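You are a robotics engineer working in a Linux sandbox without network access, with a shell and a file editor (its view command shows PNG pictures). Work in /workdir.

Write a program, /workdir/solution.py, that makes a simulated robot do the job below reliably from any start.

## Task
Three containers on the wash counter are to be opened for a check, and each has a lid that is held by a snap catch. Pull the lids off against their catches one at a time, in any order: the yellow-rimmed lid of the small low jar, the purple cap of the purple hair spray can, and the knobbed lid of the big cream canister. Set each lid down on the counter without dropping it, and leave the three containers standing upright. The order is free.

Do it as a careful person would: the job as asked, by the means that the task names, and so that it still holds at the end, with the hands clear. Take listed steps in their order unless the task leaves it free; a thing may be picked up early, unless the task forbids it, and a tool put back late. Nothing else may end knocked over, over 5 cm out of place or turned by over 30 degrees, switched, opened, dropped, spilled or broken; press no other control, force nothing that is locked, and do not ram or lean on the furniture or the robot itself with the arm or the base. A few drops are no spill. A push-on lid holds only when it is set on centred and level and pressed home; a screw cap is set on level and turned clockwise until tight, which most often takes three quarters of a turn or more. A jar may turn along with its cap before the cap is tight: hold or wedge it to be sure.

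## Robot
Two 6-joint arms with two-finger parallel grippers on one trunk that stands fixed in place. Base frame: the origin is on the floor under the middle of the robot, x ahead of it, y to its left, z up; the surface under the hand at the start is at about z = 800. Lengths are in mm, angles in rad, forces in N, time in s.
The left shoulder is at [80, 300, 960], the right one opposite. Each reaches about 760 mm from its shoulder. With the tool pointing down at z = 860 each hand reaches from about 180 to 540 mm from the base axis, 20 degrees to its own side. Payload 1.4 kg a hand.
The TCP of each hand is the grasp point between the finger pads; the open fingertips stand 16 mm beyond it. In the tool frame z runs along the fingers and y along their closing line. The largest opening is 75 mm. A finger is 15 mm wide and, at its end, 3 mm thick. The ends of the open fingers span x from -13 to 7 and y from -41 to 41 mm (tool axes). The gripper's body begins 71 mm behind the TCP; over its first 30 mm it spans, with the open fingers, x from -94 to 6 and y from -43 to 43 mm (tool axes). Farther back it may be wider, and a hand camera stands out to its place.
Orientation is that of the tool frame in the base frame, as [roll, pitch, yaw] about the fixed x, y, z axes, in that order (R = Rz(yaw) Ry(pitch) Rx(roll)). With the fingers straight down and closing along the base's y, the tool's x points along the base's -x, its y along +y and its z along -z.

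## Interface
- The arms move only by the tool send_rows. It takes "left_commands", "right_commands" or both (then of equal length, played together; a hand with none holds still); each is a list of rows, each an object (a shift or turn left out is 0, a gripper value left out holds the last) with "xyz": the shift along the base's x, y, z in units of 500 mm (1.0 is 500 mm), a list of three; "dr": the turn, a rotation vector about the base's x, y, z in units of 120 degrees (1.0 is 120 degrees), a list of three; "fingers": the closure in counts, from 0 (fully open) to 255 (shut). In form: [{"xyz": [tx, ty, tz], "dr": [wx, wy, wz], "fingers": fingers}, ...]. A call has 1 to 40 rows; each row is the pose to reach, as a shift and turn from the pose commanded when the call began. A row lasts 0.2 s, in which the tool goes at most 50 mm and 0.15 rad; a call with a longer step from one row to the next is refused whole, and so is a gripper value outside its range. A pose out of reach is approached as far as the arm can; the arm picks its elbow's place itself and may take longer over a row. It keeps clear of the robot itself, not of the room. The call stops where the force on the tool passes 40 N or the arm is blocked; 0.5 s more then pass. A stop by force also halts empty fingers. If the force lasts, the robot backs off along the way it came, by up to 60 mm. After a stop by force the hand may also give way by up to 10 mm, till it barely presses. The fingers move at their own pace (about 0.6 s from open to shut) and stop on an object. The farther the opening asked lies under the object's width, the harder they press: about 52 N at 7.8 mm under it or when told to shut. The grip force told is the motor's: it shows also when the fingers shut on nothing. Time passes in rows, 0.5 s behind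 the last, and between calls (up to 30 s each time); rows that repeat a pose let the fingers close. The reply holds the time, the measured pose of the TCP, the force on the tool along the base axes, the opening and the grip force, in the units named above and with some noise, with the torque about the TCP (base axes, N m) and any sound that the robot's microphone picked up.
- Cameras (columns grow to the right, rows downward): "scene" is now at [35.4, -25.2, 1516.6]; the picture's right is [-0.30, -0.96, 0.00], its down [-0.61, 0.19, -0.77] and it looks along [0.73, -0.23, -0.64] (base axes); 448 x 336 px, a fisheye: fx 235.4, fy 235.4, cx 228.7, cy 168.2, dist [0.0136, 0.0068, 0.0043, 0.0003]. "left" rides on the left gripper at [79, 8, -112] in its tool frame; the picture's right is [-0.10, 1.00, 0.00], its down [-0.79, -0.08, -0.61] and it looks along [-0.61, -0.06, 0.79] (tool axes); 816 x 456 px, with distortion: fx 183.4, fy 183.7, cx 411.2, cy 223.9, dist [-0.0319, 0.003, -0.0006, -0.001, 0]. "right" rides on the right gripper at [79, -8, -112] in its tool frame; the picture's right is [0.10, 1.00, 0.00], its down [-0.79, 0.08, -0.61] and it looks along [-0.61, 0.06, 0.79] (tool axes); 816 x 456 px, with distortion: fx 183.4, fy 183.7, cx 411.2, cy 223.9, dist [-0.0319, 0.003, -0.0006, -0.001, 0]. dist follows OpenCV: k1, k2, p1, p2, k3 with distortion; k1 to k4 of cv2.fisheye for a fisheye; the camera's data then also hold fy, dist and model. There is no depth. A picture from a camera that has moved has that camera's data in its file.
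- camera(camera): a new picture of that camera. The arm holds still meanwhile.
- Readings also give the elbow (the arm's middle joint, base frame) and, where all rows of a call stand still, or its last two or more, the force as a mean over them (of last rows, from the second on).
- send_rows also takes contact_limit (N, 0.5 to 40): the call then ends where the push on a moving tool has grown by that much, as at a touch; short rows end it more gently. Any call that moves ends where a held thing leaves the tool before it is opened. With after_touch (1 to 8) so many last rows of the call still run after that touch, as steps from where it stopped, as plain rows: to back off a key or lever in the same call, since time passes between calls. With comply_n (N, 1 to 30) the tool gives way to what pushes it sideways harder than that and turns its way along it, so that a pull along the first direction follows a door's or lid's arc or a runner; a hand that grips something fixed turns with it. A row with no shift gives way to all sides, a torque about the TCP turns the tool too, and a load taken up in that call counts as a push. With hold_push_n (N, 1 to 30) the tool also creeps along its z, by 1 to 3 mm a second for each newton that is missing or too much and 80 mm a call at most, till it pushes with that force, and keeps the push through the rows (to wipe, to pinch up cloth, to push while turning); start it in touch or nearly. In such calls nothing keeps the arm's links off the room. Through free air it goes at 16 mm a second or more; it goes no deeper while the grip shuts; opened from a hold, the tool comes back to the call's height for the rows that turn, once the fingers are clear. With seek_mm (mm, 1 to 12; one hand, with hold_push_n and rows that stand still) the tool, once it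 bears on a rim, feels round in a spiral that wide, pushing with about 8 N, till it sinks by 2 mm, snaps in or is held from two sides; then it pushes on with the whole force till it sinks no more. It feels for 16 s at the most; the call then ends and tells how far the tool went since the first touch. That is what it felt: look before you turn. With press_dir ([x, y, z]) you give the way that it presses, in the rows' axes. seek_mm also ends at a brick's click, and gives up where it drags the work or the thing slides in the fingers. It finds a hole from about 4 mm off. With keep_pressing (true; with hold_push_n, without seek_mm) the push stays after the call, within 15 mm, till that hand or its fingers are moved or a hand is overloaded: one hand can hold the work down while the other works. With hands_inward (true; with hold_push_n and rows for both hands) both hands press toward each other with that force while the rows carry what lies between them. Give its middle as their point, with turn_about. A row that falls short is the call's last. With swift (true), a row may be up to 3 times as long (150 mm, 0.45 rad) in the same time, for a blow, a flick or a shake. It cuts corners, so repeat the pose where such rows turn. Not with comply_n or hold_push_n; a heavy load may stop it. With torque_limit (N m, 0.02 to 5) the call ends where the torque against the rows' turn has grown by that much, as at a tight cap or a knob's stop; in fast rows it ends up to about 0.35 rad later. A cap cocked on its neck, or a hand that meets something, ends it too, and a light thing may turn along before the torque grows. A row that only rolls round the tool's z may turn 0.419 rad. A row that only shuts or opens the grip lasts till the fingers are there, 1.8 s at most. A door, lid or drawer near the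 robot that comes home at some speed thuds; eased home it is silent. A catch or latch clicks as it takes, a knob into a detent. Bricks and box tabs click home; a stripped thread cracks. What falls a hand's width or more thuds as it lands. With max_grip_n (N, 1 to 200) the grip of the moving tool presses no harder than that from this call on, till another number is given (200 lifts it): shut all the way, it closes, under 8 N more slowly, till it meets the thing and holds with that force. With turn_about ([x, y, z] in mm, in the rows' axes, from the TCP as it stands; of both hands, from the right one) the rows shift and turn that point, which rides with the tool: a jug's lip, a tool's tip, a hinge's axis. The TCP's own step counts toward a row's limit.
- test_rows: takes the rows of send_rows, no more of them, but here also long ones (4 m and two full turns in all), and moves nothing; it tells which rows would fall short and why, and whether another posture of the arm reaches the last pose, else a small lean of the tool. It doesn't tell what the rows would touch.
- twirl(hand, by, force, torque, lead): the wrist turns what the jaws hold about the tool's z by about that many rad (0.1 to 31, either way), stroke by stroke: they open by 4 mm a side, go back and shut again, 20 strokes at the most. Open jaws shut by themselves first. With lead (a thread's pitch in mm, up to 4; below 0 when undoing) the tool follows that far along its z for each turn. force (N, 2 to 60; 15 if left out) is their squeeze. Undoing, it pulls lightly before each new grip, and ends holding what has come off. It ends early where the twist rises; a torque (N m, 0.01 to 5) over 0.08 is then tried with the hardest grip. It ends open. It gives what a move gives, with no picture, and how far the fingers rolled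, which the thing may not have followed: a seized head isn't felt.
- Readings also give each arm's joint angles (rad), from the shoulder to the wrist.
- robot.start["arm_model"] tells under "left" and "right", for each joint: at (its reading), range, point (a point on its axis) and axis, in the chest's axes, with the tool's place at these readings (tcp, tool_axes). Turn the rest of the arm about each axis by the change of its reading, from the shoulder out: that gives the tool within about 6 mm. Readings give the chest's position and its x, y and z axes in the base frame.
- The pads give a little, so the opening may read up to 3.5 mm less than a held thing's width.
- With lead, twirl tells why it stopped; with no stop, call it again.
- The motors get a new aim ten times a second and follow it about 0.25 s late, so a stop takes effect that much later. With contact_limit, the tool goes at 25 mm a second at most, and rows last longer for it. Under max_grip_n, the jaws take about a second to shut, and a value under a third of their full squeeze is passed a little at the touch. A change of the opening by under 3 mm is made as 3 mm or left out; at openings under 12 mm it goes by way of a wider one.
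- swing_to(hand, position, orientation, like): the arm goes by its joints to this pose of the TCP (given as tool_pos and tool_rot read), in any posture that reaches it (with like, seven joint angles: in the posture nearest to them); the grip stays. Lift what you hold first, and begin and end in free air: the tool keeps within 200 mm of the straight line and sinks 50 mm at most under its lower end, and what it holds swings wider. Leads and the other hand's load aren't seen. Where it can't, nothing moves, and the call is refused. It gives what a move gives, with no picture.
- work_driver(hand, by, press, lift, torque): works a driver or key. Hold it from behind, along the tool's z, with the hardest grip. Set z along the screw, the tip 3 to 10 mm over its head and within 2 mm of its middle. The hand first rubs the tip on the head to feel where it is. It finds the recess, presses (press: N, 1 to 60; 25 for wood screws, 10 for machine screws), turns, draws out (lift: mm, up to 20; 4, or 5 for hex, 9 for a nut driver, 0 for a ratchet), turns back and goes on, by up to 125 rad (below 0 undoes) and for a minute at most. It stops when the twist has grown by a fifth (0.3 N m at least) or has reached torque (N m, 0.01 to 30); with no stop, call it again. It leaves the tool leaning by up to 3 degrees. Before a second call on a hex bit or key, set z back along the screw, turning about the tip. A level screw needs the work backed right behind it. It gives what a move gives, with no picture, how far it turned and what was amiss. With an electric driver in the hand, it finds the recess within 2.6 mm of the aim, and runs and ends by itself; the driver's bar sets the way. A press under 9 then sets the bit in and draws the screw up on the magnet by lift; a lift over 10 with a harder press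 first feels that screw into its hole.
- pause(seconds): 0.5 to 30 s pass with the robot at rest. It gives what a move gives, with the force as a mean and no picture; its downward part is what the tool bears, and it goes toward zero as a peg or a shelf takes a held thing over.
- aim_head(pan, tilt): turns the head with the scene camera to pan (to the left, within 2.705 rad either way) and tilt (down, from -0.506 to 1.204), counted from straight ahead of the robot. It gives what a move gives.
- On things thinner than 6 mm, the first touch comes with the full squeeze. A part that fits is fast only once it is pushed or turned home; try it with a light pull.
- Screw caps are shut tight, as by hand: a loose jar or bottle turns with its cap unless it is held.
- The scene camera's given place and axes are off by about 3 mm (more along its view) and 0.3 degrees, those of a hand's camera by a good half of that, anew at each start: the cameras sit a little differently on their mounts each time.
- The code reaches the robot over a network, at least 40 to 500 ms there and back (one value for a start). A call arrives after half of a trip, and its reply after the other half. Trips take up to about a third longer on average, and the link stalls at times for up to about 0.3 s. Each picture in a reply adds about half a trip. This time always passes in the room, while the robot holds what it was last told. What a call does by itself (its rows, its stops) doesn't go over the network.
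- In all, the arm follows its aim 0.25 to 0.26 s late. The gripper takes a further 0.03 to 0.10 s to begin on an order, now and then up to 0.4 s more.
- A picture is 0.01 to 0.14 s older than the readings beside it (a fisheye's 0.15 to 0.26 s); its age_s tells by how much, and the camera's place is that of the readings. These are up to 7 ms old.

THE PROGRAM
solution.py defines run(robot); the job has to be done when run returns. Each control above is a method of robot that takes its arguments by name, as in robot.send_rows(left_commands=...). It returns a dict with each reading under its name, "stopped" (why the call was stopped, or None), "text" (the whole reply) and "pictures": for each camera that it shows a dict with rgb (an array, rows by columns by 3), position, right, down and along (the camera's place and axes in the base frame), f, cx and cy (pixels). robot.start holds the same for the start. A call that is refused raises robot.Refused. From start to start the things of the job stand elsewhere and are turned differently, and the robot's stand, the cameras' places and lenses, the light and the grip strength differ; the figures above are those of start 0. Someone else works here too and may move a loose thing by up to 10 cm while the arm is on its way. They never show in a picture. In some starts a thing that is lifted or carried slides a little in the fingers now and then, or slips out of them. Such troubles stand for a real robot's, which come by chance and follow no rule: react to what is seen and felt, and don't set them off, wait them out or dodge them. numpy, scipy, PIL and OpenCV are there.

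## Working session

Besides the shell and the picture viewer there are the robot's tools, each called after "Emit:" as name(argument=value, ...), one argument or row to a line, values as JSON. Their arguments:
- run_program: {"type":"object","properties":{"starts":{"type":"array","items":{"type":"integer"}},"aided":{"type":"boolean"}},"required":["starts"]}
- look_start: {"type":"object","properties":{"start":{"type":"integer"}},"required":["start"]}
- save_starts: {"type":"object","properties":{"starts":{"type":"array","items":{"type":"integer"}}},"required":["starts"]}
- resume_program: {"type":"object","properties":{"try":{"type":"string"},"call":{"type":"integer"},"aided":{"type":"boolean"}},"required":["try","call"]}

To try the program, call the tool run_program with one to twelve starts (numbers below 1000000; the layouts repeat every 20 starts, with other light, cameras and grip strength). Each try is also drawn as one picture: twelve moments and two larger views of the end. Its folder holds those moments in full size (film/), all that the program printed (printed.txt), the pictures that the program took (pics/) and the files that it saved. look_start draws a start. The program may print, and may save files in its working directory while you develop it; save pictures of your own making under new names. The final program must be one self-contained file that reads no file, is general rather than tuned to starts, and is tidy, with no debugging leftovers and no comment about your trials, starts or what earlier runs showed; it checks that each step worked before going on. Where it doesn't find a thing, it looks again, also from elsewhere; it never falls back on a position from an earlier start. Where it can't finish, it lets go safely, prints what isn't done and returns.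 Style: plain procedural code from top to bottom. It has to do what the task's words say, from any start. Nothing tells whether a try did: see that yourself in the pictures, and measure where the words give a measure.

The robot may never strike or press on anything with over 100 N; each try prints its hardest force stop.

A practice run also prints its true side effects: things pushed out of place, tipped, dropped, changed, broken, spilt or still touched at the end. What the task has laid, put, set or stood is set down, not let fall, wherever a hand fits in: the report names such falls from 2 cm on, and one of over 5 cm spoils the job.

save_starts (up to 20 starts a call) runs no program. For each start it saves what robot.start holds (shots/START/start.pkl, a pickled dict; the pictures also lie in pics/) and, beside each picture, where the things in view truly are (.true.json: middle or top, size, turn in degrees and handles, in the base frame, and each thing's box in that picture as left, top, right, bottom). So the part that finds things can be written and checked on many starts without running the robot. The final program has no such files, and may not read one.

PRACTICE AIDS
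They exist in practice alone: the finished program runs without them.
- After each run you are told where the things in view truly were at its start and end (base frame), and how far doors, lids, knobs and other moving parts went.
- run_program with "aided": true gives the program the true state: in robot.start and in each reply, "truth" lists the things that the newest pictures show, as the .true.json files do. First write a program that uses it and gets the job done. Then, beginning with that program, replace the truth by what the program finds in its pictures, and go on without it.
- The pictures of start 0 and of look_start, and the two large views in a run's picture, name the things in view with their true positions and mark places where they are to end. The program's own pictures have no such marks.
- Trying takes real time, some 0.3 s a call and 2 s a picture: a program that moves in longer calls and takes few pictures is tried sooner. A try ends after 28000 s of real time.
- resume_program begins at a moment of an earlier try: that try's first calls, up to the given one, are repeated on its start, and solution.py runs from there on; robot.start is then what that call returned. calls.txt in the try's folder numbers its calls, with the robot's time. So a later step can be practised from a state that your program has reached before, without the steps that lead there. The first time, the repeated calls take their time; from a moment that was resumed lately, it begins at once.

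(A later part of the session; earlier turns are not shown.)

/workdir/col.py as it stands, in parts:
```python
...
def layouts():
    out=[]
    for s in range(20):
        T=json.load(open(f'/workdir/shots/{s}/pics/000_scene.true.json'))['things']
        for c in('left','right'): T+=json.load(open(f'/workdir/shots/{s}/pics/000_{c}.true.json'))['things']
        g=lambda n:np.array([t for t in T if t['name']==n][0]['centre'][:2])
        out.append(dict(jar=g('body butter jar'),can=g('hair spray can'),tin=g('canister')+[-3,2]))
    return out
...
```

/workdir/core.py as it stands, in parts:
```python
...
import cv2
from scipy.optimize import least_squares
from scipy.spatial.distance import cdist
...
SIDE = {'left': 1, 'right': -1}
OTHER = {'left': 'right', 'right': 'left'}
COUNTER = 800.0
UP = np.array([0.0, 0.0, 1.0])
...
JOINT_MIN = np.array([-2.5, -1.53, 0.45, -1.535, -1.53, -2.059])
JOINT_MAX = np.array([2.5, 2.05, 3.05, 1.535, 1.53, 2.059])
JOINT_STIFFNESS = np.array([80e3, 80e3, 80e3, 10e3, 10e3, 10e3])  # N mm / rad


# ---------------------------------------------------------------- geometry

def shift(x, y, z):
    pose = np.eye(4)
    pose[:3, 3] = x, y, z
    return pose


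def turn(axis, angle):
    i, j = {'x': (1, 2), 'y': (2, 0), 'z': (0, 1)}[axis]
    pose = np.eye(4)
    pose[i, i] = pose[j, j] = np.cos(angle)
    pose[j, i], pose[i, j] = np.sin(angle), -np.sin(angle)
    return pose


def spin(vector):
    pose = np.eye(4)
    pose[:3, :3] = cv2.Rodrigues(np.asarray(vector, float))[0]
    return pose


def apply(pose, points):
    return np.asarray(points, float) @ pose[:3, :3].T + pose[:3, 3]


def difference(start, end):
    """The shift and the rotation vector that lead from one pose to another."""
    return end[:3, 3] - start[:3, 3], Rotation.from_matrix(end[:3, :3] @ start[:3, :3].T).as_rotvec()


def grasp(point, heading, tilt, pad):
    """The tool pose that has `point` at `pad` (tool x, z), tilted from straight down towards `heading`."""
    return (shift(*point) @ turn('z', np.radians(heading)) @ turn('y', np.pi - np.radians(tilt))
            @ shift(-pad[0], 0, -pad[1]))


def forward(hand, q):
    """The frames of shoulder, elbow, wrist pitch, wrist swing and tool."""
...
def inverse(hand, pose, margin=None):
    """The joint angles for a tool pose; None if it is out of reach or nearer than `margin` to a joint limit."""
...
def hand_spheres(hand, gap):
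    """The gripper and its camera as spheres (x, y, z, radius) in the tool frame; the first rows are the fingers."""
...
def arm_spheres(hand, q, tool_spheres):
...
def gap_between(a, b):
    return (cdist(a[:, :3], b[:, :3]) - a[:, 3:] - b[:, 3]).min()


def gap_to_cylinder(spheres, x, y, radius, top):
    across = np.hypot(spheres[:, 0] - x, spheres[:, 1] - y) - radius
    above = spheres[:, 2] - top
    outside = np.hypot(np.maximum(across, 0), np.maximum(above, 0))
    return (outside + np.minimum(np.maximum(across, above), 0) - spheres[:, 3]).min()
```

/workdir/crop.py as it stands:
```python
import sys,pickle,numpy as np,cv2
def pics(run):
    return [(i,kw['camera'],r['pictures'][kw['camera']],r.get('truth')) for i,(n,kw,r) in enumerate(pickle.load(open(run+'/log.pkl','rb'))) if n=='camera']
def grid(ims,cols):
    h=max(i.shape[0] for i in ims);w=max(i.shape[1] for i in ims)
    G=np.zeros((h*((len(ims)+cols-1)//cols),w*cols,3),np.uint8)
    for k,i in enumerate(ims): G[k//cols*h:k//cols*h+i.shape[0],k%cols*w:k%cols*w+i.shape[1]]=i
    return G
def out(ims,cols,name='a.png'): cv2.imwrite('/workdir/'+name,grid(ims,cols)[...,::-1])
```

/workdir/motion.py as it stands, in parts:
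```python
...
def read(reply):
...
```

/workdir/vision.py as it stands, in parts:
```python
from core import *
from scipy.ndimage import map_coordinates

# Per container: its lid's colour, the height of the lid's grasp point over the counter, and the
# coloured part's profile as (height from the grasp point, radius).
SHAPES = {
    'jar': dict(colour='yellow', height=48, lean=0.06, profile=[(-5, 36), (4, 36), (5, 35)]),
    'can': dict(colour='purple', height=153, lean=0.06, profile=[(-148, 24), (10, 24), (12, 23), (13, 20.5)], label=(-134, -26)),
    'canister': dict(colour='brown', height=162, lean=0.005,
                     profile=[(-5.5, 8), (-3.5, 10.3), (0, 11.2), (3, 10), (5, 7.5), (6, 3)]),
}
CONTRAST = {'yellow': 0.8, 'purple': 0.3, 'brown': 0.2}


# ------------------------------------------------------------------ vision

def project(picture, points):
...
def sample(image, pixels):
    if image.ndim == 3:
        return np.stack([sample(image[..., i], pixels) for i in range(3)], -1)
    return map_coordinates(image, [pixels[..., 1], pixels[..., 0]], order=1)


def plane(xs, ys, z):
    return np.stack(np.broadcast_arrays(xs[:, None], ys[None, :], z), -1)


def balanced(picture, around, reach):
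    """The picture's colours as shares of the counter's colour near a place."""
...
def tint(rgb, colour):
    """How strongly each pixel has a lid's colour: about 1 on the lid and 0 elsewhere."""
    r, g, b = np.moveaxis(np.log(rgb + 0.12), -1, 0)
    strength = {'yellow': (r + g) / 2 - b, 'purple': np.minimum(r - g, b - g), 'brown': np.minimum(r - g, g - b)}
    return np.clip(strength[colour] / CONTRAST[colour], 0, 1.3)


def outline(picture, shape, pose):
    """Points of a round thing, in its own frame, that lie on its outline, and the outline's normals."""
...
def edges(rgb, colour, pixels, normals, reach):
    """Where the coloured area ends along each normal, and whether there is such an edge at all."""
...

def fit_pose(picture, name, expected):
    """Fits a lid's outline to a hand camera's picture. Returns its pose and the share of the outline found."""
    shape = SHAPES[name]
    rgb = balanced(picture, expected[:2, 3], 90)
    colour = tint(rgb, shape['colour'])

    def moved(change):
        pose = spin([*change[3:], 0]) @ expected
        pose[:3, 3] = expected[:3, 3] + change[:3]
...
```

```bash
cd /workdir && cat > fr.py <<'E'
from core import *
import pickle,glob,dev
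def rp(r,h):
    P=shift(*r[h+'_tool_pos']);P[:3,:3]=Rotation.from_euler('xyz',r[h+'_tool_rot']).as_matrix();return P
for run in sorted(glob.glob('runs/01[01]_*')):
    L=pickle.load(open(run+'/log.pkl','rb'));aim={h:rp(L[0][2],h) for h in SIDE};D={h:[] for h in SIDE}
    for n,kw,r in L[1:]:
        for h in SIDE:
            if h+'_commands' not in kw: continue
            Q=[inverse(h,aim[h])]
            for row in kw[h+'_commands']:
                T=spin(np.array(row['dr'])*np.radians(120))@aim[h];T[:3,3]=aim[h][:3,3]+500*np.array(row['xyz']);Q.append(inverse(h,T))
            aim[h]=T
            if len(Q)>5 and np.abs(Q[-1]-Q[-2]).max()<1e-6: D[h].append((Q[-1]-Q[-5],Q[-1]-inverse(h,rp(r,h))))
    for h in SIDE:
        d=np.array(D[h]);f=[];b=[];sd=[]
        for j in range(6):
            p=d[d[:,0,j]>.015,1,j];m=d[d[:,0,j]<-.015,1,j]
            if len(p)*len(m)==0: f.append(np.nan);b.append(np.nan);sd.append(0);continue
            f.append((p.mean()-m.mean())/2);b.append((p.mean()+m.mean())/2);sd.append(np.r_[p-p.mean(),m-m.mean()].std())
        if '011' in run: print(run,h,'fric',np.array(f)*1000,'bias',np.array(b)*1000,'sd',np.array(sd)*1000)
E
python3 fr.py
python3 - <<'E'
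s=open('/workdir/vision.py').read()
a=s.index("SHAPES = {");b=s.index("CONTRAST")
s=s[:a]+"""SHAPES = {
    'jar': dict(colour='yellow', height=48, lean=0.06, profile=[(-2.5, 34.8), (4.5, 34.8)]),
    'can': dict(colour='purple', height=153, lean=0.06, profile=[(-143.5, 23.2), (13, 23.2)], label=(-130, -26)),
    'canister': dict(colour='brown', height=161, lean=0.005,
                     profile=[(-6.4, 5.8), (-3.4, 10.5), (0.5, 11), (3.4, 9.6), (5.5, 5.8)]),
}
"""+s[b:]
s+='''

def search(picture, shape, height):
    """Looks for a lid at a given height in the head camera's picture. Returns its x, y and a score."""
    colour = tint(balanced(picture, (520, 0), 250), shape['colour'])
    grid = plane(np.arange(180, 800, 2.0), np.arange(-560, 560, 2.0), height)
    patches = cv2.dilate((sample(colour, project(picture, grid)) > 0.45).astype(np.uint8), np.ones((3, 3)))
    best = None, 0
    for column, row, width, length, area in cv2.connectedComponentsWithStats(patches)[2][1:]:
        if not 30 < area < 4000:
            continue
        cells = grid[row:row + length, column:column + width].reshape(-1, 3)
        points, normals = outline(picture, shape, shift(*cells.mean(0)))
        pixels = project(picture, cells[:, None] + points[::2])
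        contrast = sample(colour, pixels - 1.5 * normals[::2]) - sample(colour, pixels + 2 * normals[::2])
        score = contrast.mean(1) - shape['even'] * contrast.std(1)
        if score.max() > best[1]:
            best = cells[score > 0.95 * score.max(), :2].mean(0), score.max()
        search.dbg.append((round(score.max(),2),cells[score.argmax(),:2]))
    return best
'''
s=s.replace("height=48,","height=48, even=1,").replace("height=153,","height=153, even=0,").replace("height=161,","height=161, even=1,")
open('/workdir/vision.py','w').write(s)
E
cat > st.py <<'E'
from vision import *
from crop import *
from dev import Spy
from col import layouts
import glob,time
LY=layouts();items=[]
for s in range(20): items.append((s,pickle.load(open(f'shots/{s}/start.pkl','rb'))['pictures']['scene']))
for r in sorted(glob.glob('runs/01[01]_*')): items.append((int(r.split('start')[1]),pics(r)[0][2]))
for s,p in items:
    line=f'{s:3d}'
    for n,k in (('jar','jar'),('can','can'),('canister','tin')):
        search.dbg=[];xy,sc=search(p,SHAPES[n],800+SHAPES[n]['height']);o=sorted([d[0] for d in search.dbg])
        line+=f" | {n} {None if xy is None else xy-LY[s%20][k]} {sc:.2f} next {o[-2] if len(o)>1 else ''}"
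    print(line)
E
time python3 st.py
```

```text
runs/011_start20 left fric [ 4.3 10.4  7.1  2.5  7.7  3.1] bias [-1.2  0.5 -1.3 -2.1  1.6 -4. ] sd [ 1.8  3.6  5.  10.   3.3  7.5]
runs/011_start20 right fric [4.2 9.8 7.8 6.7 8.2 5.3] bias [-1.8  0.9 -4.   2.6  3.9 -0.9] sd [3.1 4.2 3.2 3.5 2.5 2.2]
runs/011_start39 left fric [3.4 8.9 6.8 6.6 5.5 4.8] bias [-0.6 -0.6 -0.5  0.3  2.7 -2.2] sd [2.1 4.3 4.3 5.7 3.1 3.3]
runs/011_start39 right fric [ 2.9 10.5 10.5  7.   6.1  4.2] bias [ 1.5  1.1 -2.8  0.5 -0.4 -0.2] sd [1.3 3.  2.7 4.  2.7 2.7]
runs/011_start42 left fric [ 4.3 10.8  6.6  4.8  7.7  7.8] bias [ 1.1 -0.4 -0.2  0.4 -2.   1.4] sd [1.8 3.5 5.5 6.9 3.5 5.4]
runs/011_start42 right fric [ 4.7 10.1  9.   6.9  7.4  5.4] bias [ 0.3  0.5 -4.   1.3  1.2  0.8] sd [1.5 3.7 4.6 4.6 2.3 3.1]
  0 | jar [6.5 0. ] 0.66 next  | can [1. 0.] 0.50 next 0.05999999865889549 | canister [ 8.7 -1.3] 0.66 next 0.25999999046325684
  1 | jar [-0.4 -2.8] 0.65 next -0.0 | can [-7. -4.] 0.55 next  | canister [ 0. -3.] 0.73 next 0.41999998688697815
  2 | jar [-0.8 -2.4] 0.67 next  | can [-4.4 -3.9] 0.56 next 0.09000000357627869 | canister [ 0.7 -3.3] 0.74 next 0.25
  3 | jar [ 0.  -4.5] 0.62 next  | can [-8.2 -7.8] 0.46 next  | canister [ 2. -4.] 0.68 next 0.49000000953674316
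  4 | jar [1.2 1.6] 0.69 next -0.019999999552965164 | can [-3.  1.] 0.54 next 0.05000000074505806 | canister [2. 1.] 0.78 next 0.23000000417232513
  5 | jar [7. 5.] 0.64 next -0.009999999776482582 | can [0.9 4.3] 0.52 next  | canister [8.7 4.7] 0.74 next 0.3199999928474426
  6 | jar [3. 3.] 0.74 next -0.0 | can [-0.8  2.5] 0.54 next 0.10999999940395355 | canister [5.2 1.2] 0.72 next 0.20999999344348907
  7 | jar [1.6 0.8] 0.59 next -0.009999999776482582 | can [-4. -1.] 0.62 next 0.10000000149011612 | canister [0. 2.] 0.73 next 0.25
  8 | jar [ 5. -3.] 0.64 next  | can [-0.6 -5. ] 0.54 next  | canister [ 6. -5.] 0.66 next 0.20999999344348907
  9 | jar [3.2 6.4] 0.67 next 0.009999999776482582 | can [-1.7  5.3] 0.55 next -0.019999999552965164 | canister [5. 6.] 0.73 next 0.30000001192092896
 10 | jar [-6.4 -1.2] 0.63 next  | can [-13.8  -4.8] 0.46 next 0.07000000029802322 | canister [-9.3  0.7] 0.65 next 0.1899999976158142
 11 | jar [1. 1.] 0.71 next 0.05000000074505806 | can [-4.   1.3] 0.54 next 0.05999999865889549 | canister [ 4. -1.] 0.71 next 0.27000001072883606
 12 | jar [-0.7  0.7] 0.66 next 0.019999999552965164 | can [-6.6  1. ] 0.41 next  | canister [0. 1.] 0.66 next 0.23000000417232513
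 13 | jar [ 2.3 -2.3] 0.61 next -0.0 | can [-3.8 -4.2] 0.60 next 0.14000000059604645 | canister [ 3. -3.] 0.74 next 0.4399999976158142
 14 | jar [-9.  1.] 0.55 next 0.009999999776482582 | can [-14.6   1.2] 0.50 next  | canister [-8.  1.] 0.61 next 0.23000000417232513
 15 | jar [-5. -3.] 0.62 next -0.009999999776482582 | can [-11.4  -6.9] 0.54 next 0.09000000357627869 | canister [-6.4 -1.2] 0.71 next 0.3499999940395355
 16 | jar [-5.  3.] 0.58 next  | can [-8.6  0.9] 0.51 next 0.07999999821186066 | canister [-3.  2.] 0.71 next 0.4099999964237213
 17 | jar [-5.  4.] 0.67 next  | can [-11.   3.] 0.53 next  | canister [-2.4  4.8] 0.79 next 0.3499999940395355
 18 | jar [7.2 1.6] 0.62 next -0.009999999776482582 | can [1. 3.] 0.49 next  | canister [11.3 -0.7] 0.72 next 0.3400000035762787
 19 | jar [ 4.8 -0.4] 0.73 next -0.0 | can [ 0. -2.] 0.54 next 0.05999999865889549 | canister [5. 0.] 0.78 next 0.3700000047683716
 12 | jar [-0.7  1.3] 0.66 next  | can [-7.  2.] 0.42 next  | canister [1. 1.] 0.66 next 0.25999999046325684
 21 | jar [-0.4  4.8] 0.55 next  | can [-8.  3.] 0.51 next  | canister [-0.7  5.3] 0.68 next 0.2800000011920929
 25 | jar [ 5.3 -0.7] 0.74 next -0.0 | can [-0.8 -3.5] 0.57 next  | canister [ 5.2 -0.8] 0.69 next 0.4399999976158142
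 36 | jar [-3. -1.] 0.74 next 0.0 | can [-4.4 -2.8] 0.61 next 0.05999999865889549 | canister [-4. -2.] 0.79 next 0.36000001430511475
 20 | jar [-2.  4.] 0.64 next  | can [-9.  2.] 0.50 next  | canister [-2.  4.] 0.72 next 0.3100000023841858
 39 | jar [11.5  4. ] 0.62 next -0.0 | can [4. 2.] 0.50 next 0.05000000074505806 | canister [10.  4.] 0.73 next 0.36000001430511475
 42 | jar [1.2 2.4] 0.67 next  | can [-3.  2.] 0.55 next  | canister [2.7 0.7] 0.76 next 0.3400000035762787
real	0m3.841s
user	0m3.117s
sys	0m0.744s
```

```bash
cd /workdir && python3 - <<'E'
core=open('core.py').read()
core=core.replace("from scipy.optimize","from scipy.ndimage import map_coordinates\nfrom scipy.optimize")
core=core.replace("# N mm / rad\n","""# N mm / rad
JOINT_FRICTION = np.array([4, 10, 8, 6, 7, 5]) / 1000              # rad by which a moving joint trails
JOINT_DOUBT = np.radians([1.2, 1.5, 1.2, 2.0, 2.0, 2.8])           # how far a joint's reading may be off

# Per container: the colour of its lid's grasp part, the height of the grasp point over the counter and over
# the lid's lower edge, the widths that the fingers meet, and the coloured part's profile as (height from
# the grasp point, radius). The can's label isn't purple all round, so that stretch is left out.
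SHAPES = {
    'jar': dict(colour='yellow', height=48, depth=5, lid_width=72, body_width=64, radius=36, top=53,
                profile=[(-2.5, 34.8), (4.5, 34.8)]),
    'can': dict(colour='purple', height=153, depth=30, lid_width=48, body_width=48, radius=24, top=166,
                profile=[(-143.5, 23.2), (13, 23.2)], label=(-130, -26)),
    'canister': dict(colour='brown', height=161, depth=41, lid_width=20, radius=57, top=150,
                     profile=[(-6.4, 5.8), (-3.4, 10.5), (0.5, 11), (3.4, 9.6), (5.5, 5.8)]),
}
CONTRAST = {'yellow': 0.8, 'purple': 0.3, 'brown': 0.2}

arms = {}      # per hand: joint angles, commanded angles, their estimated error, finger gap, what it carries
places = {}    # x, y of each container
laid = {}      # x, y of each lid that has been taken off
counter = {}   # the map of the bare counter


class Setback(Exception):
    \"\"\"A step did not work out.\"\"\"
""")
v=open('vision.py').read()
v=v[v.index("# -------"):v.index("def fit_pose")]
open('p1.py','w').write(core+"\n\n"+v)
E
cat > p2.py <<'E'
def fit_outline(picture, shape, expected, doubt):
    """Fits a lid's outline to a hand camera's picture, starting from an expected pose.

    Returns the change of the pose (shift x, y, z, lean about x, y), its covariance and the share of the
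    outline that was found. `doubt` is the covariance of the expected pose.
    """
    rgb = balanced(picture, expected[:2, 3], 90)
    colour = tint(rgb, shape['colour'])
    whiten = np.linalg.inv(np.linalg.cholesky(doubt))
    points, normals = outline(picture, shape, expected)
    spokes = points @ expected[:3, :3].T
    random = np.random.default_rng(0)
    centre, spread = np.zeros(5), 2 * doubt
    for count, width in ((3000, 5), (800, 4), (800, 3), (800, 3)):
        trials = random.multivariate_normal(centre, spread, count)
        swung = np.cross(np.c_[trials[:, 3:], np.zeros(count)][:, None], spokes)
        pixels = project(picture, expected[:3, 3] + trials[:, None, :3] + spokes + swung)
        score = (sample(colour, pixels - width * normals) - sample(colour, pixels + width * normals)).mean(1)
        best = trials[np.argsort(0.004 * ((trials @ whiten.T) ** 2).sum(1) - score)[:15]]
        centre, spread = best.mean(0), np.cov(best.T) + doubt / 60

    def misses(change):
        return ((project(picture, apply(changed(expected, change), points)) - found) * normals).sum(1)[valid]

    def costs(change):
        scaled = misses(change) / (0.3 * reach)
        return np.r_[0.5 * np.sign(scaled) * np.sqrt(np.log1p(scaled ** 2)), whiten @ change]

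    for reach in (7, 4, 3, 2, 2):
        pose = changed(expected, centre)
        points, normals = outline(picture, shape, pose)
        found, valid = edges(rgb, colour, project(picture, apply(pose, points)), normals, reach)
        fit = least_squares(costs, centre, x_scale=np.sqrt(np.diag(doubt)))
        centre = fit.x
    DBG['fit'] = (project(picture, apply(changed(expected, centre), points)), found, valid, normals)
    return centre, np.linalg.inv(fit.jac.T @ fit.jac), (np.abs(misses(centre)) < 1).sum() / len(points)


def changed(pose, change):
    result = spin([change[3], change[4], 0]) @ pose
    result[:3, 3] = pose[:3, 3] + change[:3]
    return result


def look(robot, hand, name, expected, doubt=(4, 4, 2, 0.015, 0.015)):
    """Finds a lid with a hand's camera, corrects the arm's joint errors by it and returns its pose, or None."""
    arm, picture = arms[hand], dict(robot.camera(camera=hand)['pictures'][hand])
    correction = tool(hand) @ np.linalg.inv(tool_at(hand, arm['q'] - arm['error']))
    picture['position'] = apply(correction, picture['position'])
    for axis in ('right', 'down', 'along'):
        picture[axis] = correction[:3, :3] @ picture[axis]

    def seen_with(error):
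        pose = tool(hand) @ np.linalg.inv(tool_at(hand, arm['q'] + error)) @ expected
        lean = np.cross(expected[:3, 2], pose[:3, 2])
        return np.r_[pose[:3, 3] - expected[:3, 3], lean[:2]]

    effect = np.array([seen_with(error) / 1e-4 for error in 1e-4 * np.eye(6)]).T
    arm_doubt = arm['doubt'] + np.diag(JOINT_DOUBT / 5) ** 2
    total = effect @ arm_doubt @ effect.T + np.diag(doubt) ** 2
    change, left_over, share = fit_outline(picture, SHAPES[name], expected, total)
    surprise = np.sqrt(change @ np.linalg.solve(total, change))
    trace('look', hand, name, change[:3], np.degrees(change[3:]), f'share {share:.2f} surprise {surprise:.1f}', picture=picture)
    if share < 0.35 or surprise > 5.5:
        return None
    gain = arm_doubt @ effect.T @ np.linalg.inv(total)
    in_hand = np.linalg.inv(tool(hand)) @ changed(expected, change)
    for key in ('q', 'aim', 'error'):
        arm[key] = arm[key] + gain @ change
    arm['doubt'] = arm_doubt - gain @ (total - left_over) @ gain.T
    return tool(hand) @ in_hand


def search(picture, shape, height):
    """Looks for a lid at a given height in the head camera's picture. Returns its x, y and a score."""
    rgb = balanced(picture, (520, 0), 250)
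    colour = tint(rgb, shape['colour'])
    grid = plane(np.arange(180, 800, 2.0), np.arange(-560, 560, 2.0), height)
    patches = cv2.dilate((sample(colour, project(picture, grid)) > 0.45).astype(np.uint8), np.ones((3, 3)))
    best = None, 0
    for column, row, width, length, area in cv2.connectedComponentsWithStats(patches)[2][1:]:
        if not 30 < area < 4000:
            continue
        cells = grid[row:row + length, column:column + width].reshape(-1, 3)
        points, normals = outline(picture, shape, shift(*cells.mean(0)))
        pixels = project(picture, cells[:, None] + points)
        contrast = sample(colour, pixels - 1.5 * normals) - sample(colour, pixels + 1.5 * normals)
        if shape['colour'] == 'brown':   # the knob is ringed by its light lid
            contrast -= np.clip(0.8 - sample(rgb[..., 1], pixels + 3 * normals), 0, 1)
        score = contrast.mean(1) - (0 if 'label' in shape else contrast.std(1))
        DBG.setdefault('search', []).append((round(float(score.max()), 2), cells[score.argmax(), :2]))
        if score.max() > best[1]:
            best = cells[score > 0.95 * score.max(), :2].mean(0), score.max()
    return best


def map_counter(picture):
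    """For a grid of spots, the distance to the nearest thing that isn't bare counter."""
    grid = plane(np.arange(150, 800, 5.0), np.arange(-600, 600, 5.0), COUNTER)
    rgb = cv2.GaussianBlur(sample(balanced(picture, (520, 0), 250), project(picture, grid)), (0, 0), 1)
    r, g, b = np.moveaxis(np.log(rgb + 0.02), -1, 0)
    steep = np.hypot(*np.gradient(g))
    bare = (np.abs(g + 0.1) < 0.6) & (np.abs((r + b) / 2 - g) < 0.065) & (steep < 0.06)
    room = 5 * cv2.distanceTransform(np.pad(bare, 1).astype(np.uint8), cv2.DIST_L2, 5)[1:-1, 1:-1]
    counter.update(spots=grid[..., :2].reshape(-1, 2), room=room.ravel())
    DBG['map'] = rgb, bare


def survey(robot):
    """Updates the places of the closed containers from the head camera. Returns the picture and those seen."""
    picture = robot.camera(camera='scene')['pictures']['scene']
    seen = []
    for name, shape in SHAPES.items():
        if name not in laid:
            place, score = search(picture, shape, COUNTER + shape['height'])
            trace('survey', name, place, round(float(score), 2))
            if score > 0.35:
                seen.append(name)
                if name not in places or np.linalg.norm(place - places[name]) > 6:
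                    places[name] = place
    return picture, seen


# ------------------------------------------------------------------ motion

def read(reply):
    for hand in SIDE:
        pose = shift(*reply[hand + '_tool_pos'])
        pose[:3, :3] = Rotation.from_euler('xyz', reply[hand + '_tool_rot']).as_matrix()
        q = inverse(hand, pose)
        arm = arms.setdefault(hand, dict(aim=q, error=np.zeros(6), doubt=np.diag(JOINT_DOUBT ** 2), load=None))
        arm.update(q=q + arm['error'], gap=reply[hand + '_finger_gap'])
    return reply


def tool_at(hand, q):
    return forward(hand, q)[-1]


def tool(hand):
    return tool_at(hand, arms[hand]['q'])


def within_range(hand, q):
    error = arms[hand]['error']
    return np.clip(q - error, JOINT_MIN + 0.01, JOINT_MAX - 0.01) + error


def play(robot, paths, opening=None, **options):
    """Sends each hand's joint angles as rows of tool poses and returns what the robot said."""
    text = ''
    for first in range(0, len(next(iter(paths.values()))), 40):
        commands, ends = {}, {}
        for hand, path in paths.items():
            error, rows = arms[hand]['error'], commands.setdefault(hand + '_commands', [])
            start = tool_at(hand, arms[hand]['aim'] - error)
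            for q in path[first:first + 40]:
                ends[hand] = within_range(hand, q)
                step, rotation = difference(start, tool_at(hand, ends[hand] - error))
                rows.append({'xyz': (step / 500).tolist(), 'dr': (rotation / np.radians(120)).tolist()})
                if opening is not None:
                    rows[-1]['fingers'] = int(round(255 * (1 - opening / 75)))
        reply = read(robot.send_rows(**commands, **options))
        text += reply['text']
        for hand in paths:
            arms[hand]['aim'] = arms[hand]['q'] if reply['stopped'] else ends[hand]
        if reply['stopped']:
            raise Setback(reply['stopped'])
    return text


def rows_along(hand, q_at, step):
    """Samples q_at(0..1), easing in and out, so that the tool goes no farther than `step` in a row."""
    count = 1
    while True:
        path = [q_at(share) for share in (1 - np.cos(np.linspace(0, np.pi, count + 1))) / 2]
        moves = [difference(tool_at(hand, a), tool_at(hand, b)) for a, b in zip(path, path[1:])]
        worst = max(max(np.linalg.norm(shifted), 330 * np.linalg.norm(turned)) for shifted, turned in moves) / step
        if worst <= 1:
            return path[1:]
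        if count > 400:
            raise Setback('the arm cannot follow that path')
        count = max(count + 1, int(count * worst))


def joint_rows(hand, start, end, step):
    return rows_along(hand, lambda share: start + share * (end - start), step)


def steer(robot, hand, aim, step=15):
    path = joint_rows(hand, arms[hand]['aim'], aim, step)
    return play(robot, {hand: path + path[-1:]})


def slide(robot, hand, goal, step=18, **options):
    """Moves the tool along a straight line, leading each joint by what its friction will hold back."""
    arm, start = arms[hand], tool(hand)
    shifted, turned = difference(start, goal)
    lead = arm['aim'] - arm['q']
    needed = inverse(hand, goal) - arm['q']
    new_lead = np.where(np.abs(needed) > 0.004, JOINT_FRICTION * np.sign(needed), np.clip(lead, -0.01, 0.01))

    def q_at(share):
        pose = spin(share * turned) @ start
        pose[:3, 3] = start[:3, 3] + share * shifted
        return inverse(hand, pose) + lead + min(1, 3 * share) * (new_lead - lead)

    path = rows_along(hand, q_at, step)
    return play(robot, {hand: path + path[-1:]}, **options)


def settle(robot, hand, goal, within=1.0):
    """Corrects the command until the tool rests at the goal despite friction. Returns the distance left."""
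    arm, wanted = arms[hand], inverse(hand, goal)
    for _ in range(7):
        shifted, turned = difference(tool(hand), goal)
        if np.linalg.norm(shifted) < within and np.linalg.norm(turned) < 0.02:
            break
        missing, lead = wanted - arm['q'], arm['aim'] - arm['q']
        reverses = (missing * lead < 0) & (np.abs(missing) > 0.002)
        lead = np.where(reverses, 0.3 * JOINT_FRICTION * np.sign(missing), lead)
        steer(robot, hand, wanted + np.clip(lead, -0.025, 0.025))
    return np.linalg.norm(tool(hand)[:3, 3] - goal[:3, 3])


def lead_for(hand, force, point):
    """How far the command has to lead the soft joints for the tool to exert a force at a point."""
    q, local = arms[hand]['q'], apply(np.linalg.inv(tool(hand)), point)
    jacobian = np.array([(apply(tool_at(hand, q + d), local) - point) / 1e-4 for d in 1e-4 * np.eye(6)])
    return jacobian @ force / JOINT_STIFFNESS


def grip(robot, hand, opening, **options):
    play(robot, {hand: [arms[hand]['aim']] * 4}, opening, **options)
    return arms[hand]['gap']


# ---------------------------------------------------------------- planning

def tool_spheres(hand):
    spheres, load = hand_spheres(hand, arms[hand]['gap']), arms[hand]['load']
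    if load is None:
        return spheres
    name, pose = load
    radius, depth = SHAPES[name]['radius'], SHAPES[name]['depth']
    angles = np.linspace(0, 2 * np.pi, 16, endpoint=False)
    rim = apply(pose, [((radius - 5) * np.cos(a), (radius - 5) * np.sin(a), 5 - depth) for a in angles])
    return np.vstack([spheres, np.c_[rim, np.full(len(rim), 5)]])


def body_of(hand):
    return arm_spheres(hand, arms[hand]['q'], tool_spheres(hand))


def obstacles(ignore=None):
    """Upright cylinders (x, y, radius, top): the robot's trunk, the containers and the lids laid down."""
    things = [(0, 0, 120, 1600)]
    for name, place in places.items():
        if name != ignore:
            things += [(*place, SHAPES[name]['radius'], COUNTER + SHAPES[name]['top']),
                       (*place, 12, COUNTER + SHAPES[name]['height'] + 8)]
    for name, place in laid.items():
        if place is not None:
            things.append((*place, SHAPES[name]['radius'], COUNTER + SHAPES[name]['depth'] + 12))
    return things


def clearance(spheres, ignore=None):
    """The least distance to the things on the counter and to the basin, which stands behind them."""
    back = max([place[0] for place in places.values()], default=300) + 90
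    basin = np.maximum(back - spheres[:, 0], spheres[:, 2] - COUNTER - 125) - spheres[:, 3]
    return min([basin.min()] + [gap_to_cylinder(spheres, *thing) for thing in obstacles(ignore)])


def height_of(spheres):
    return (spheres[:, 2] - spheres[:, 3]).min() - COUNTER


def route(hand, goal, margin=35):
    """Way points in joint space that keep clear of everything, as far as the start and the goal do."""
    spheres, other, start = tool_spheres(hand), body_of(OTHER[hand]), arms[hand]['q']

    def room_at(q):
        body = arm_spheres(hand, q, spheres)
        return np.array([clearance(body), height_of(body), gap_between(body, other)])

    ends = [(q, room_at(q) - 3) for q in (start, goal)]

    def is_clear(a, b):
        for q in np.linspace(a, b, int(np.abs(b - a).max() / 0.03) + 2):
            needed = np.min([room + 60 * np.abs(q - end).max() for end, room in ends], axis=0)
            if np.any(room_at(q) < np.minimum(needed, margin)):
                return False
        return True

    if is_clear(start, goal):
        return [goal]
    random = np.random.default_rng(0)
    trees = [[[start]], [[goal]]]
    for attempt in range(1500):
        via = start + random.random() * (goal - start) + random.normal(0, 0.15 + attempt / 1000, 6)
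        via = np.clip(via, JOINT_MIN + 0.1, JOINT_MAX - 0.1)
        if room_at(via).min() < margin:
            continue
        links = []
        for tree in trees:
            nearest = min(tree, key=lambda path: np.linalg.norm(path[-1] - via))
            link = next((path for path in (tree[0], nearest) if is_clear(path[-1], via)), None)
            if link:
                links.append(link)
                tree.append(link + [via])
        if len(links) == 2:
            return links[0][1:] + [via] + links[1][::-1]
    raise Setback('no free way for the ' + hand + ' arm')


def travel(robot, hand, goal, step=42):
    stops = [arms[hand]['aim']] + route(hand, inverse(hand, goal))
    path = [q for a, b in zip(stops, stops[1:]) for q in joint_rows(hand, a, b, step)]
    play(robot, {hand: path + path[-1:]})
    if np.abs(arms[hand]['aim'] - arms[hand]['q']).max() > 0.1:
        arms[hand]['aim'] = arms[hand]['q']
        raise Setback('the ' + hand + ' arm did not arrive')


def park(robot, hand):
    travel(robot, hand, grasp((290, 390 * SIDE[hand], 1010), 20 * SIDE[hand], 35, (0, 0)))


def upright(name):
    return shift(*places[name], COUNTER + SHAPES[name]['height'])


def stations(hold, heading, steps):
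    """The tool poses, in a thing's frame, by which a hand closes in: so far back and so far up from its hold."""
    way = turn('z', np.radians(heading))[:3, 0]
    return [shift(*(up * UP - back * way)) @ hold for back, up in steps] + [hold]


def assess(hand, name, poses, gap):
    """The arm's spheres at the last pose and its least clearance over all poses, or None if one is out of reach."""
    postures = []
    for pose in poses:
        postures.append(inverse(hand, pose, 0.12))
        if postures[-1] is None:
            return None
    wide = hand_spheres(hand, 75)
    room = min(clearance(arm_spheres(hand, q, wide), name) for q in postures)
    strain = np.abs(postures[-1][4:]).sum()
    return dict(hand=hand, room=room, strain=strain, body=arm_spheres(hand, postures[-1], hand_spheres(hand, gap)))


def best_of(options, name):
    options = [option for option in options if option[0] > 0]
    if not options:
        raise Setback('the ' + name + ' is out of reach')
    return max(options, key=lambda option: option[0])[1:]


def plan_canister():
    thing, options = upright('canister'), []
    for hand in SIDE:
        for tilt in (35, 45, 55):
            for heading in range(-90, 91, 10):
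                way = stations(grasp((0, 0, 0), heading, tilt, (-3, 5)), heading, [(60, 55), (25, 18)])
                poses = [thing @ way[0], shift(0, 0, 60) @ thing @ way[-1], thing @ way[-1]]
                pull = assess(hand, 'canister', poses, 20)
                if pull and pull['room'] > 15:
                    score = 50 + min(pull['room'], 50) - 15 * pull['strain'] - abs(tilt - 45) / 2 - 10 * (hand == 'left')
                    options.append((score, hand, way))
    return best_of(options, 'canister')


def plan_can():
    thing, holds, pulls = upright('can'), [], []
    for hand in SIDE:
        for heading in range(-130, 131, 5):
            way = stations(grasp((0, 0, -66), heading, 78, (-1, 9)), heading, [(80, 35), (35, 6)])
            hold = assess(hand, 'can', [thing @ way[0], thing @ way[1], thing @ way[2]], 48)
            if hold and hold['room'] > 15:
                holds.append(dict(hold, way=way, heading=heading))
            for tilt in (25, 40, 53):
                way = stations(grasp((0, 0, 0), heading, tilt, (-1, 7)), heading, [(55, 50), (28, 20)])
                poses = [thing @ way[0], shift(0, 0, 30) @ thing @ way[-1], thing @ way[-1]]
                pull = assess(hand, 'can', poses, 62)
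                if pull and pull['room'] > 15:
                    pulls.append(dict(pull, way=way, heading=heading, tilt=tilt))
    options = []
    for hold in holds:
        for pull in pulls:
            if hold['hand'] != pull['hand'] and (pull['heading'] - hold['heading']) * SIDE[hold['hand']] >= 60:
                apart = gap_between(hold['body'], pull['body'])
                if apart > 7:
                    room = min(hold['room'], pull['room'], 50)
                    options.append((2 * min(apart, 20) + room / 2 - hold['strain'] - pull['strain'], hold, pull, apart))
    hold, pull, apart = best_of(options, 'can')
    trace('plan can', hold['hand'], hold['heading'], 'pull', pull['heading'], pull['tilt'], f"apart {apart:.0f} room {hold['room']:.0f} {pull['room']:.0f}")
    return hold, pull


def tipped(thing, heading, angle):
    """The jar's pose when it is tipped over the edge of its foot towards a heading."""
    edge = turn('z', np.radians(heading)) @ shift(SHAPES['jar']['body_width'] / 2, 0, -SHAPES['jar']['height'])
    return thing @ edge @ turn('y', np.radians(angle)) @ np.linalg.inv(edge)


def plan_jar():
    thing, options = upright('jar'), []
    for hand in SIDE:
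        for heading in range(-90, 91, 10):
            leaning = tipped(thing, heading, JAR_TIP)
            way = stations(grasp((0, 0, -38), heading, 88, (-1, 11)), heading, [(85, -8), (42, 0)])
            hold = assess(hand, 'jar', [leaning @ pose for pose in way], 75)
            if not hold or hold['room'] < 15:
                continue
            hold.update(way=way, heading=heading)
            for offset in (75, 90, 105):
                for tilt in (15, 25, 32):
                    across = heading + offset * SIDE[hand]
                    way = stations(grasp((0, 0, 0), across, tilt, (0, 10)), across, [(60, 50), (28, 8)])
                    poses = [thing @ way[0], thing @ way[-1], leaning @ shift(0, 0, 30) @ way[-1], leaning @ way[-1]]
                    pull = assess(OTHER[hand], 'jar', poses, 72)
                    if pull and pull['room'] > 12:
                        apart = gap_between(hold['body'], pull['body'])
                        room = min(hold['room'], pull['room'], 45)
                        if apart > 6:
                            options.append((2 * apart + room - 2 * (hold['strain'] + pull['strain']),
                                            hold, dict(pull, way=way, heading=across, tilt=tilt), apart))
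    hold, pull, apart = best_of(options, 'jar')
    trace('plan jar', hold['hand'], hold['heading'], 'pull', pull['heading'], pull['tilt'], f"apart {apart:.0f} room {hold['room']:.0f} {pull['room']:.0f}")
    return hold, pull


JAR_TIP = 35
DBG = {}


def trace(*words, picture=None):
    pass
E
cat p1.py p2.py > prog.py
cat > pt.py <<'E'
import prog,dev,time,sys,pickle,glob
from prog import *
from col import layouts
from crop import *
prog.trace=lambda *a,**k: print(*a,end=' | ')
for s,L in enumerate(layouts()):
    places.update(jar=L['jar'],can=L['can'],canister=L['tin']);print(s,end=' ')
    for f in (plan_jar,plan_can,plan_canister):
        t=time.time()
        try: r=f()
        except Setback as e: print('FAIL',e,end=' ')
    print(r[0])
ims=[]
for r in sorted(glob.glob('runs/01[01]_*')):
    p=pics(r)[0][2];map_counter(p);rgb,bare=DBG['map'];im=np.clip(rgb*170,0,255).astype(np.uint8);im[~bare]=im[~bare]//2+np.uint8([0,0,120]);im[counter['room'].reshape(bare.shape)>75,0]=60
    ims.append(cv2.resize(im[::-1,::-1],None,fx=2,fy=2,interpolation=0))
    line=''
    for n,k in (('jar','jar'),('can','can'),('canister','tin')):
        DBG['search']=[];xy,sc=search(p,SHAPES[n],800+SHAPES[n]['height']);o=sorted([d[0] for d in DBG['search']])
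        line+=f" | {n} {xy-layouts()[int(r.split('start')[1])%20][k]} {o[-2:]}"
    print(line)
out(ims,3)
E
time python3 pt.py
```

```text
0 plan jar right 50 pull -25 25 apart 11 room 67 15 | plan can left -85 pull 90 53 apart 19 room 61 73 | right
1 FAIL the jar is out of reach plan can right 55 pull -70 53 apart 8 room 38 99 | right
2 plan jar right 40 pull -50 25 apart 13 room 71 45 | plan can right 95 pull -85 53 apart 21 room 42 65 | right
3 plan jar right 40 pull -50 25 apart 13 room 71 45 | plan can right 100 pull -70 53 apart 17 room 26 130 | right
4 FAIL the jar is out of reach plan can left -80 pull 100 40 apart 20 room 77 65 | right
5 FAIL the jar is out of reach plan can right 30 pull -35 25 apart 8 room 41 94 | right
6 plan jar right 60 pull -15 32 apart 11 room 54 59 | plan can right 55 pull -70 53 apart 8 room 54 70 | right
7 FAIL the jar is out of reach FAIL the can is out of reach right
8 FAIL the jar is out of reach plan can left -85 pull 85 53 apart 17 room 60 39 | right
9 plan jar right 50 pull -40 25 apart 13 room 67 54 | plan can right 100 pull -70 53 apart 17 room 48 90 | right
10 FAIL the jar is out of reach plan can left -80 pull 85 53 apart 15 room 64 55 | right
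11 FAIL the jar is out of reach plan can left -90 pull 90 53 apart 21 room 51 56 | right
12 plan jar right 40 pull -35 25 apart 11 room 71 27 | plan can left -75 pull 105 40 apart 20 room 100 80 | right
13 plan jar right 60 pull -30 25 apart 13 room 57 52 | plan can right 50 pull -15 25 apart 8 room 83 113 | right
14 FAIL the jar is out of reach plan can left -80 pull 100 40 apart 20 room 78 63 | right
15 FAIL the jar is out of reach plan can left -85 pull 75 53 apart 13 room 67 89 | right
16 plan jar right 50 pull -40 25 apart 13 room 67 56 | plan can right 95 pull -70 53 apart 15 room 56 122 | right
17 plan jar right 50 pull -25 32 apart 11 room 67 45 | plan can right 45 pull -20 25 apart 8 room 63 94 | right
18 FAIL the jar is out of reach plan can left -85 pull 95 40 apart 20 room 87 68 | right
19 FAIL the jar is out of reach plan can left -80 pull 100 53 apart 21 room 79 45 | right
 | jar [0. 1.] [0.61] | can [-6.4  1.8] [0.4] | canister [1. 1.] [0.15, 0.65]
 | jar [-1.  5.] [0.51] | can [-7.  3.] [0.51] | canister [-0.7  5.3] [0.18, 0.67]
 | jar [ 6. -1.] [-0.0, 0.69] | can [ 0. -3.] [0.55] | canister [ 6.4 -0.8] [0.2, 0.65]
 | jar [-3. -1.] [0.0, 0.68] | can [-4.4 -2.8] [0.06, 0.61] | canister [-3. -2.] [0.2, 0.76]
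 | jar [-1.3  3.3] [0.6] | can [-7.4  2.2] [0.48] | canister [-0.7  3.3] [0.17, 0.69]
 | jar [11.3  3.3] [-0.0, 0.57] | can [5.6 2.2] [0.05, 0.49] | canister [10.5  3.5] [0.16, 0.7]
 | jar [1.3 2.7] [0.62] | can [-3.  2.] [0.54] | canister [3. 1.] [0.16, 0.73]
real	0m13.739s
user	0m12.321s
sys	0m0.721s
```

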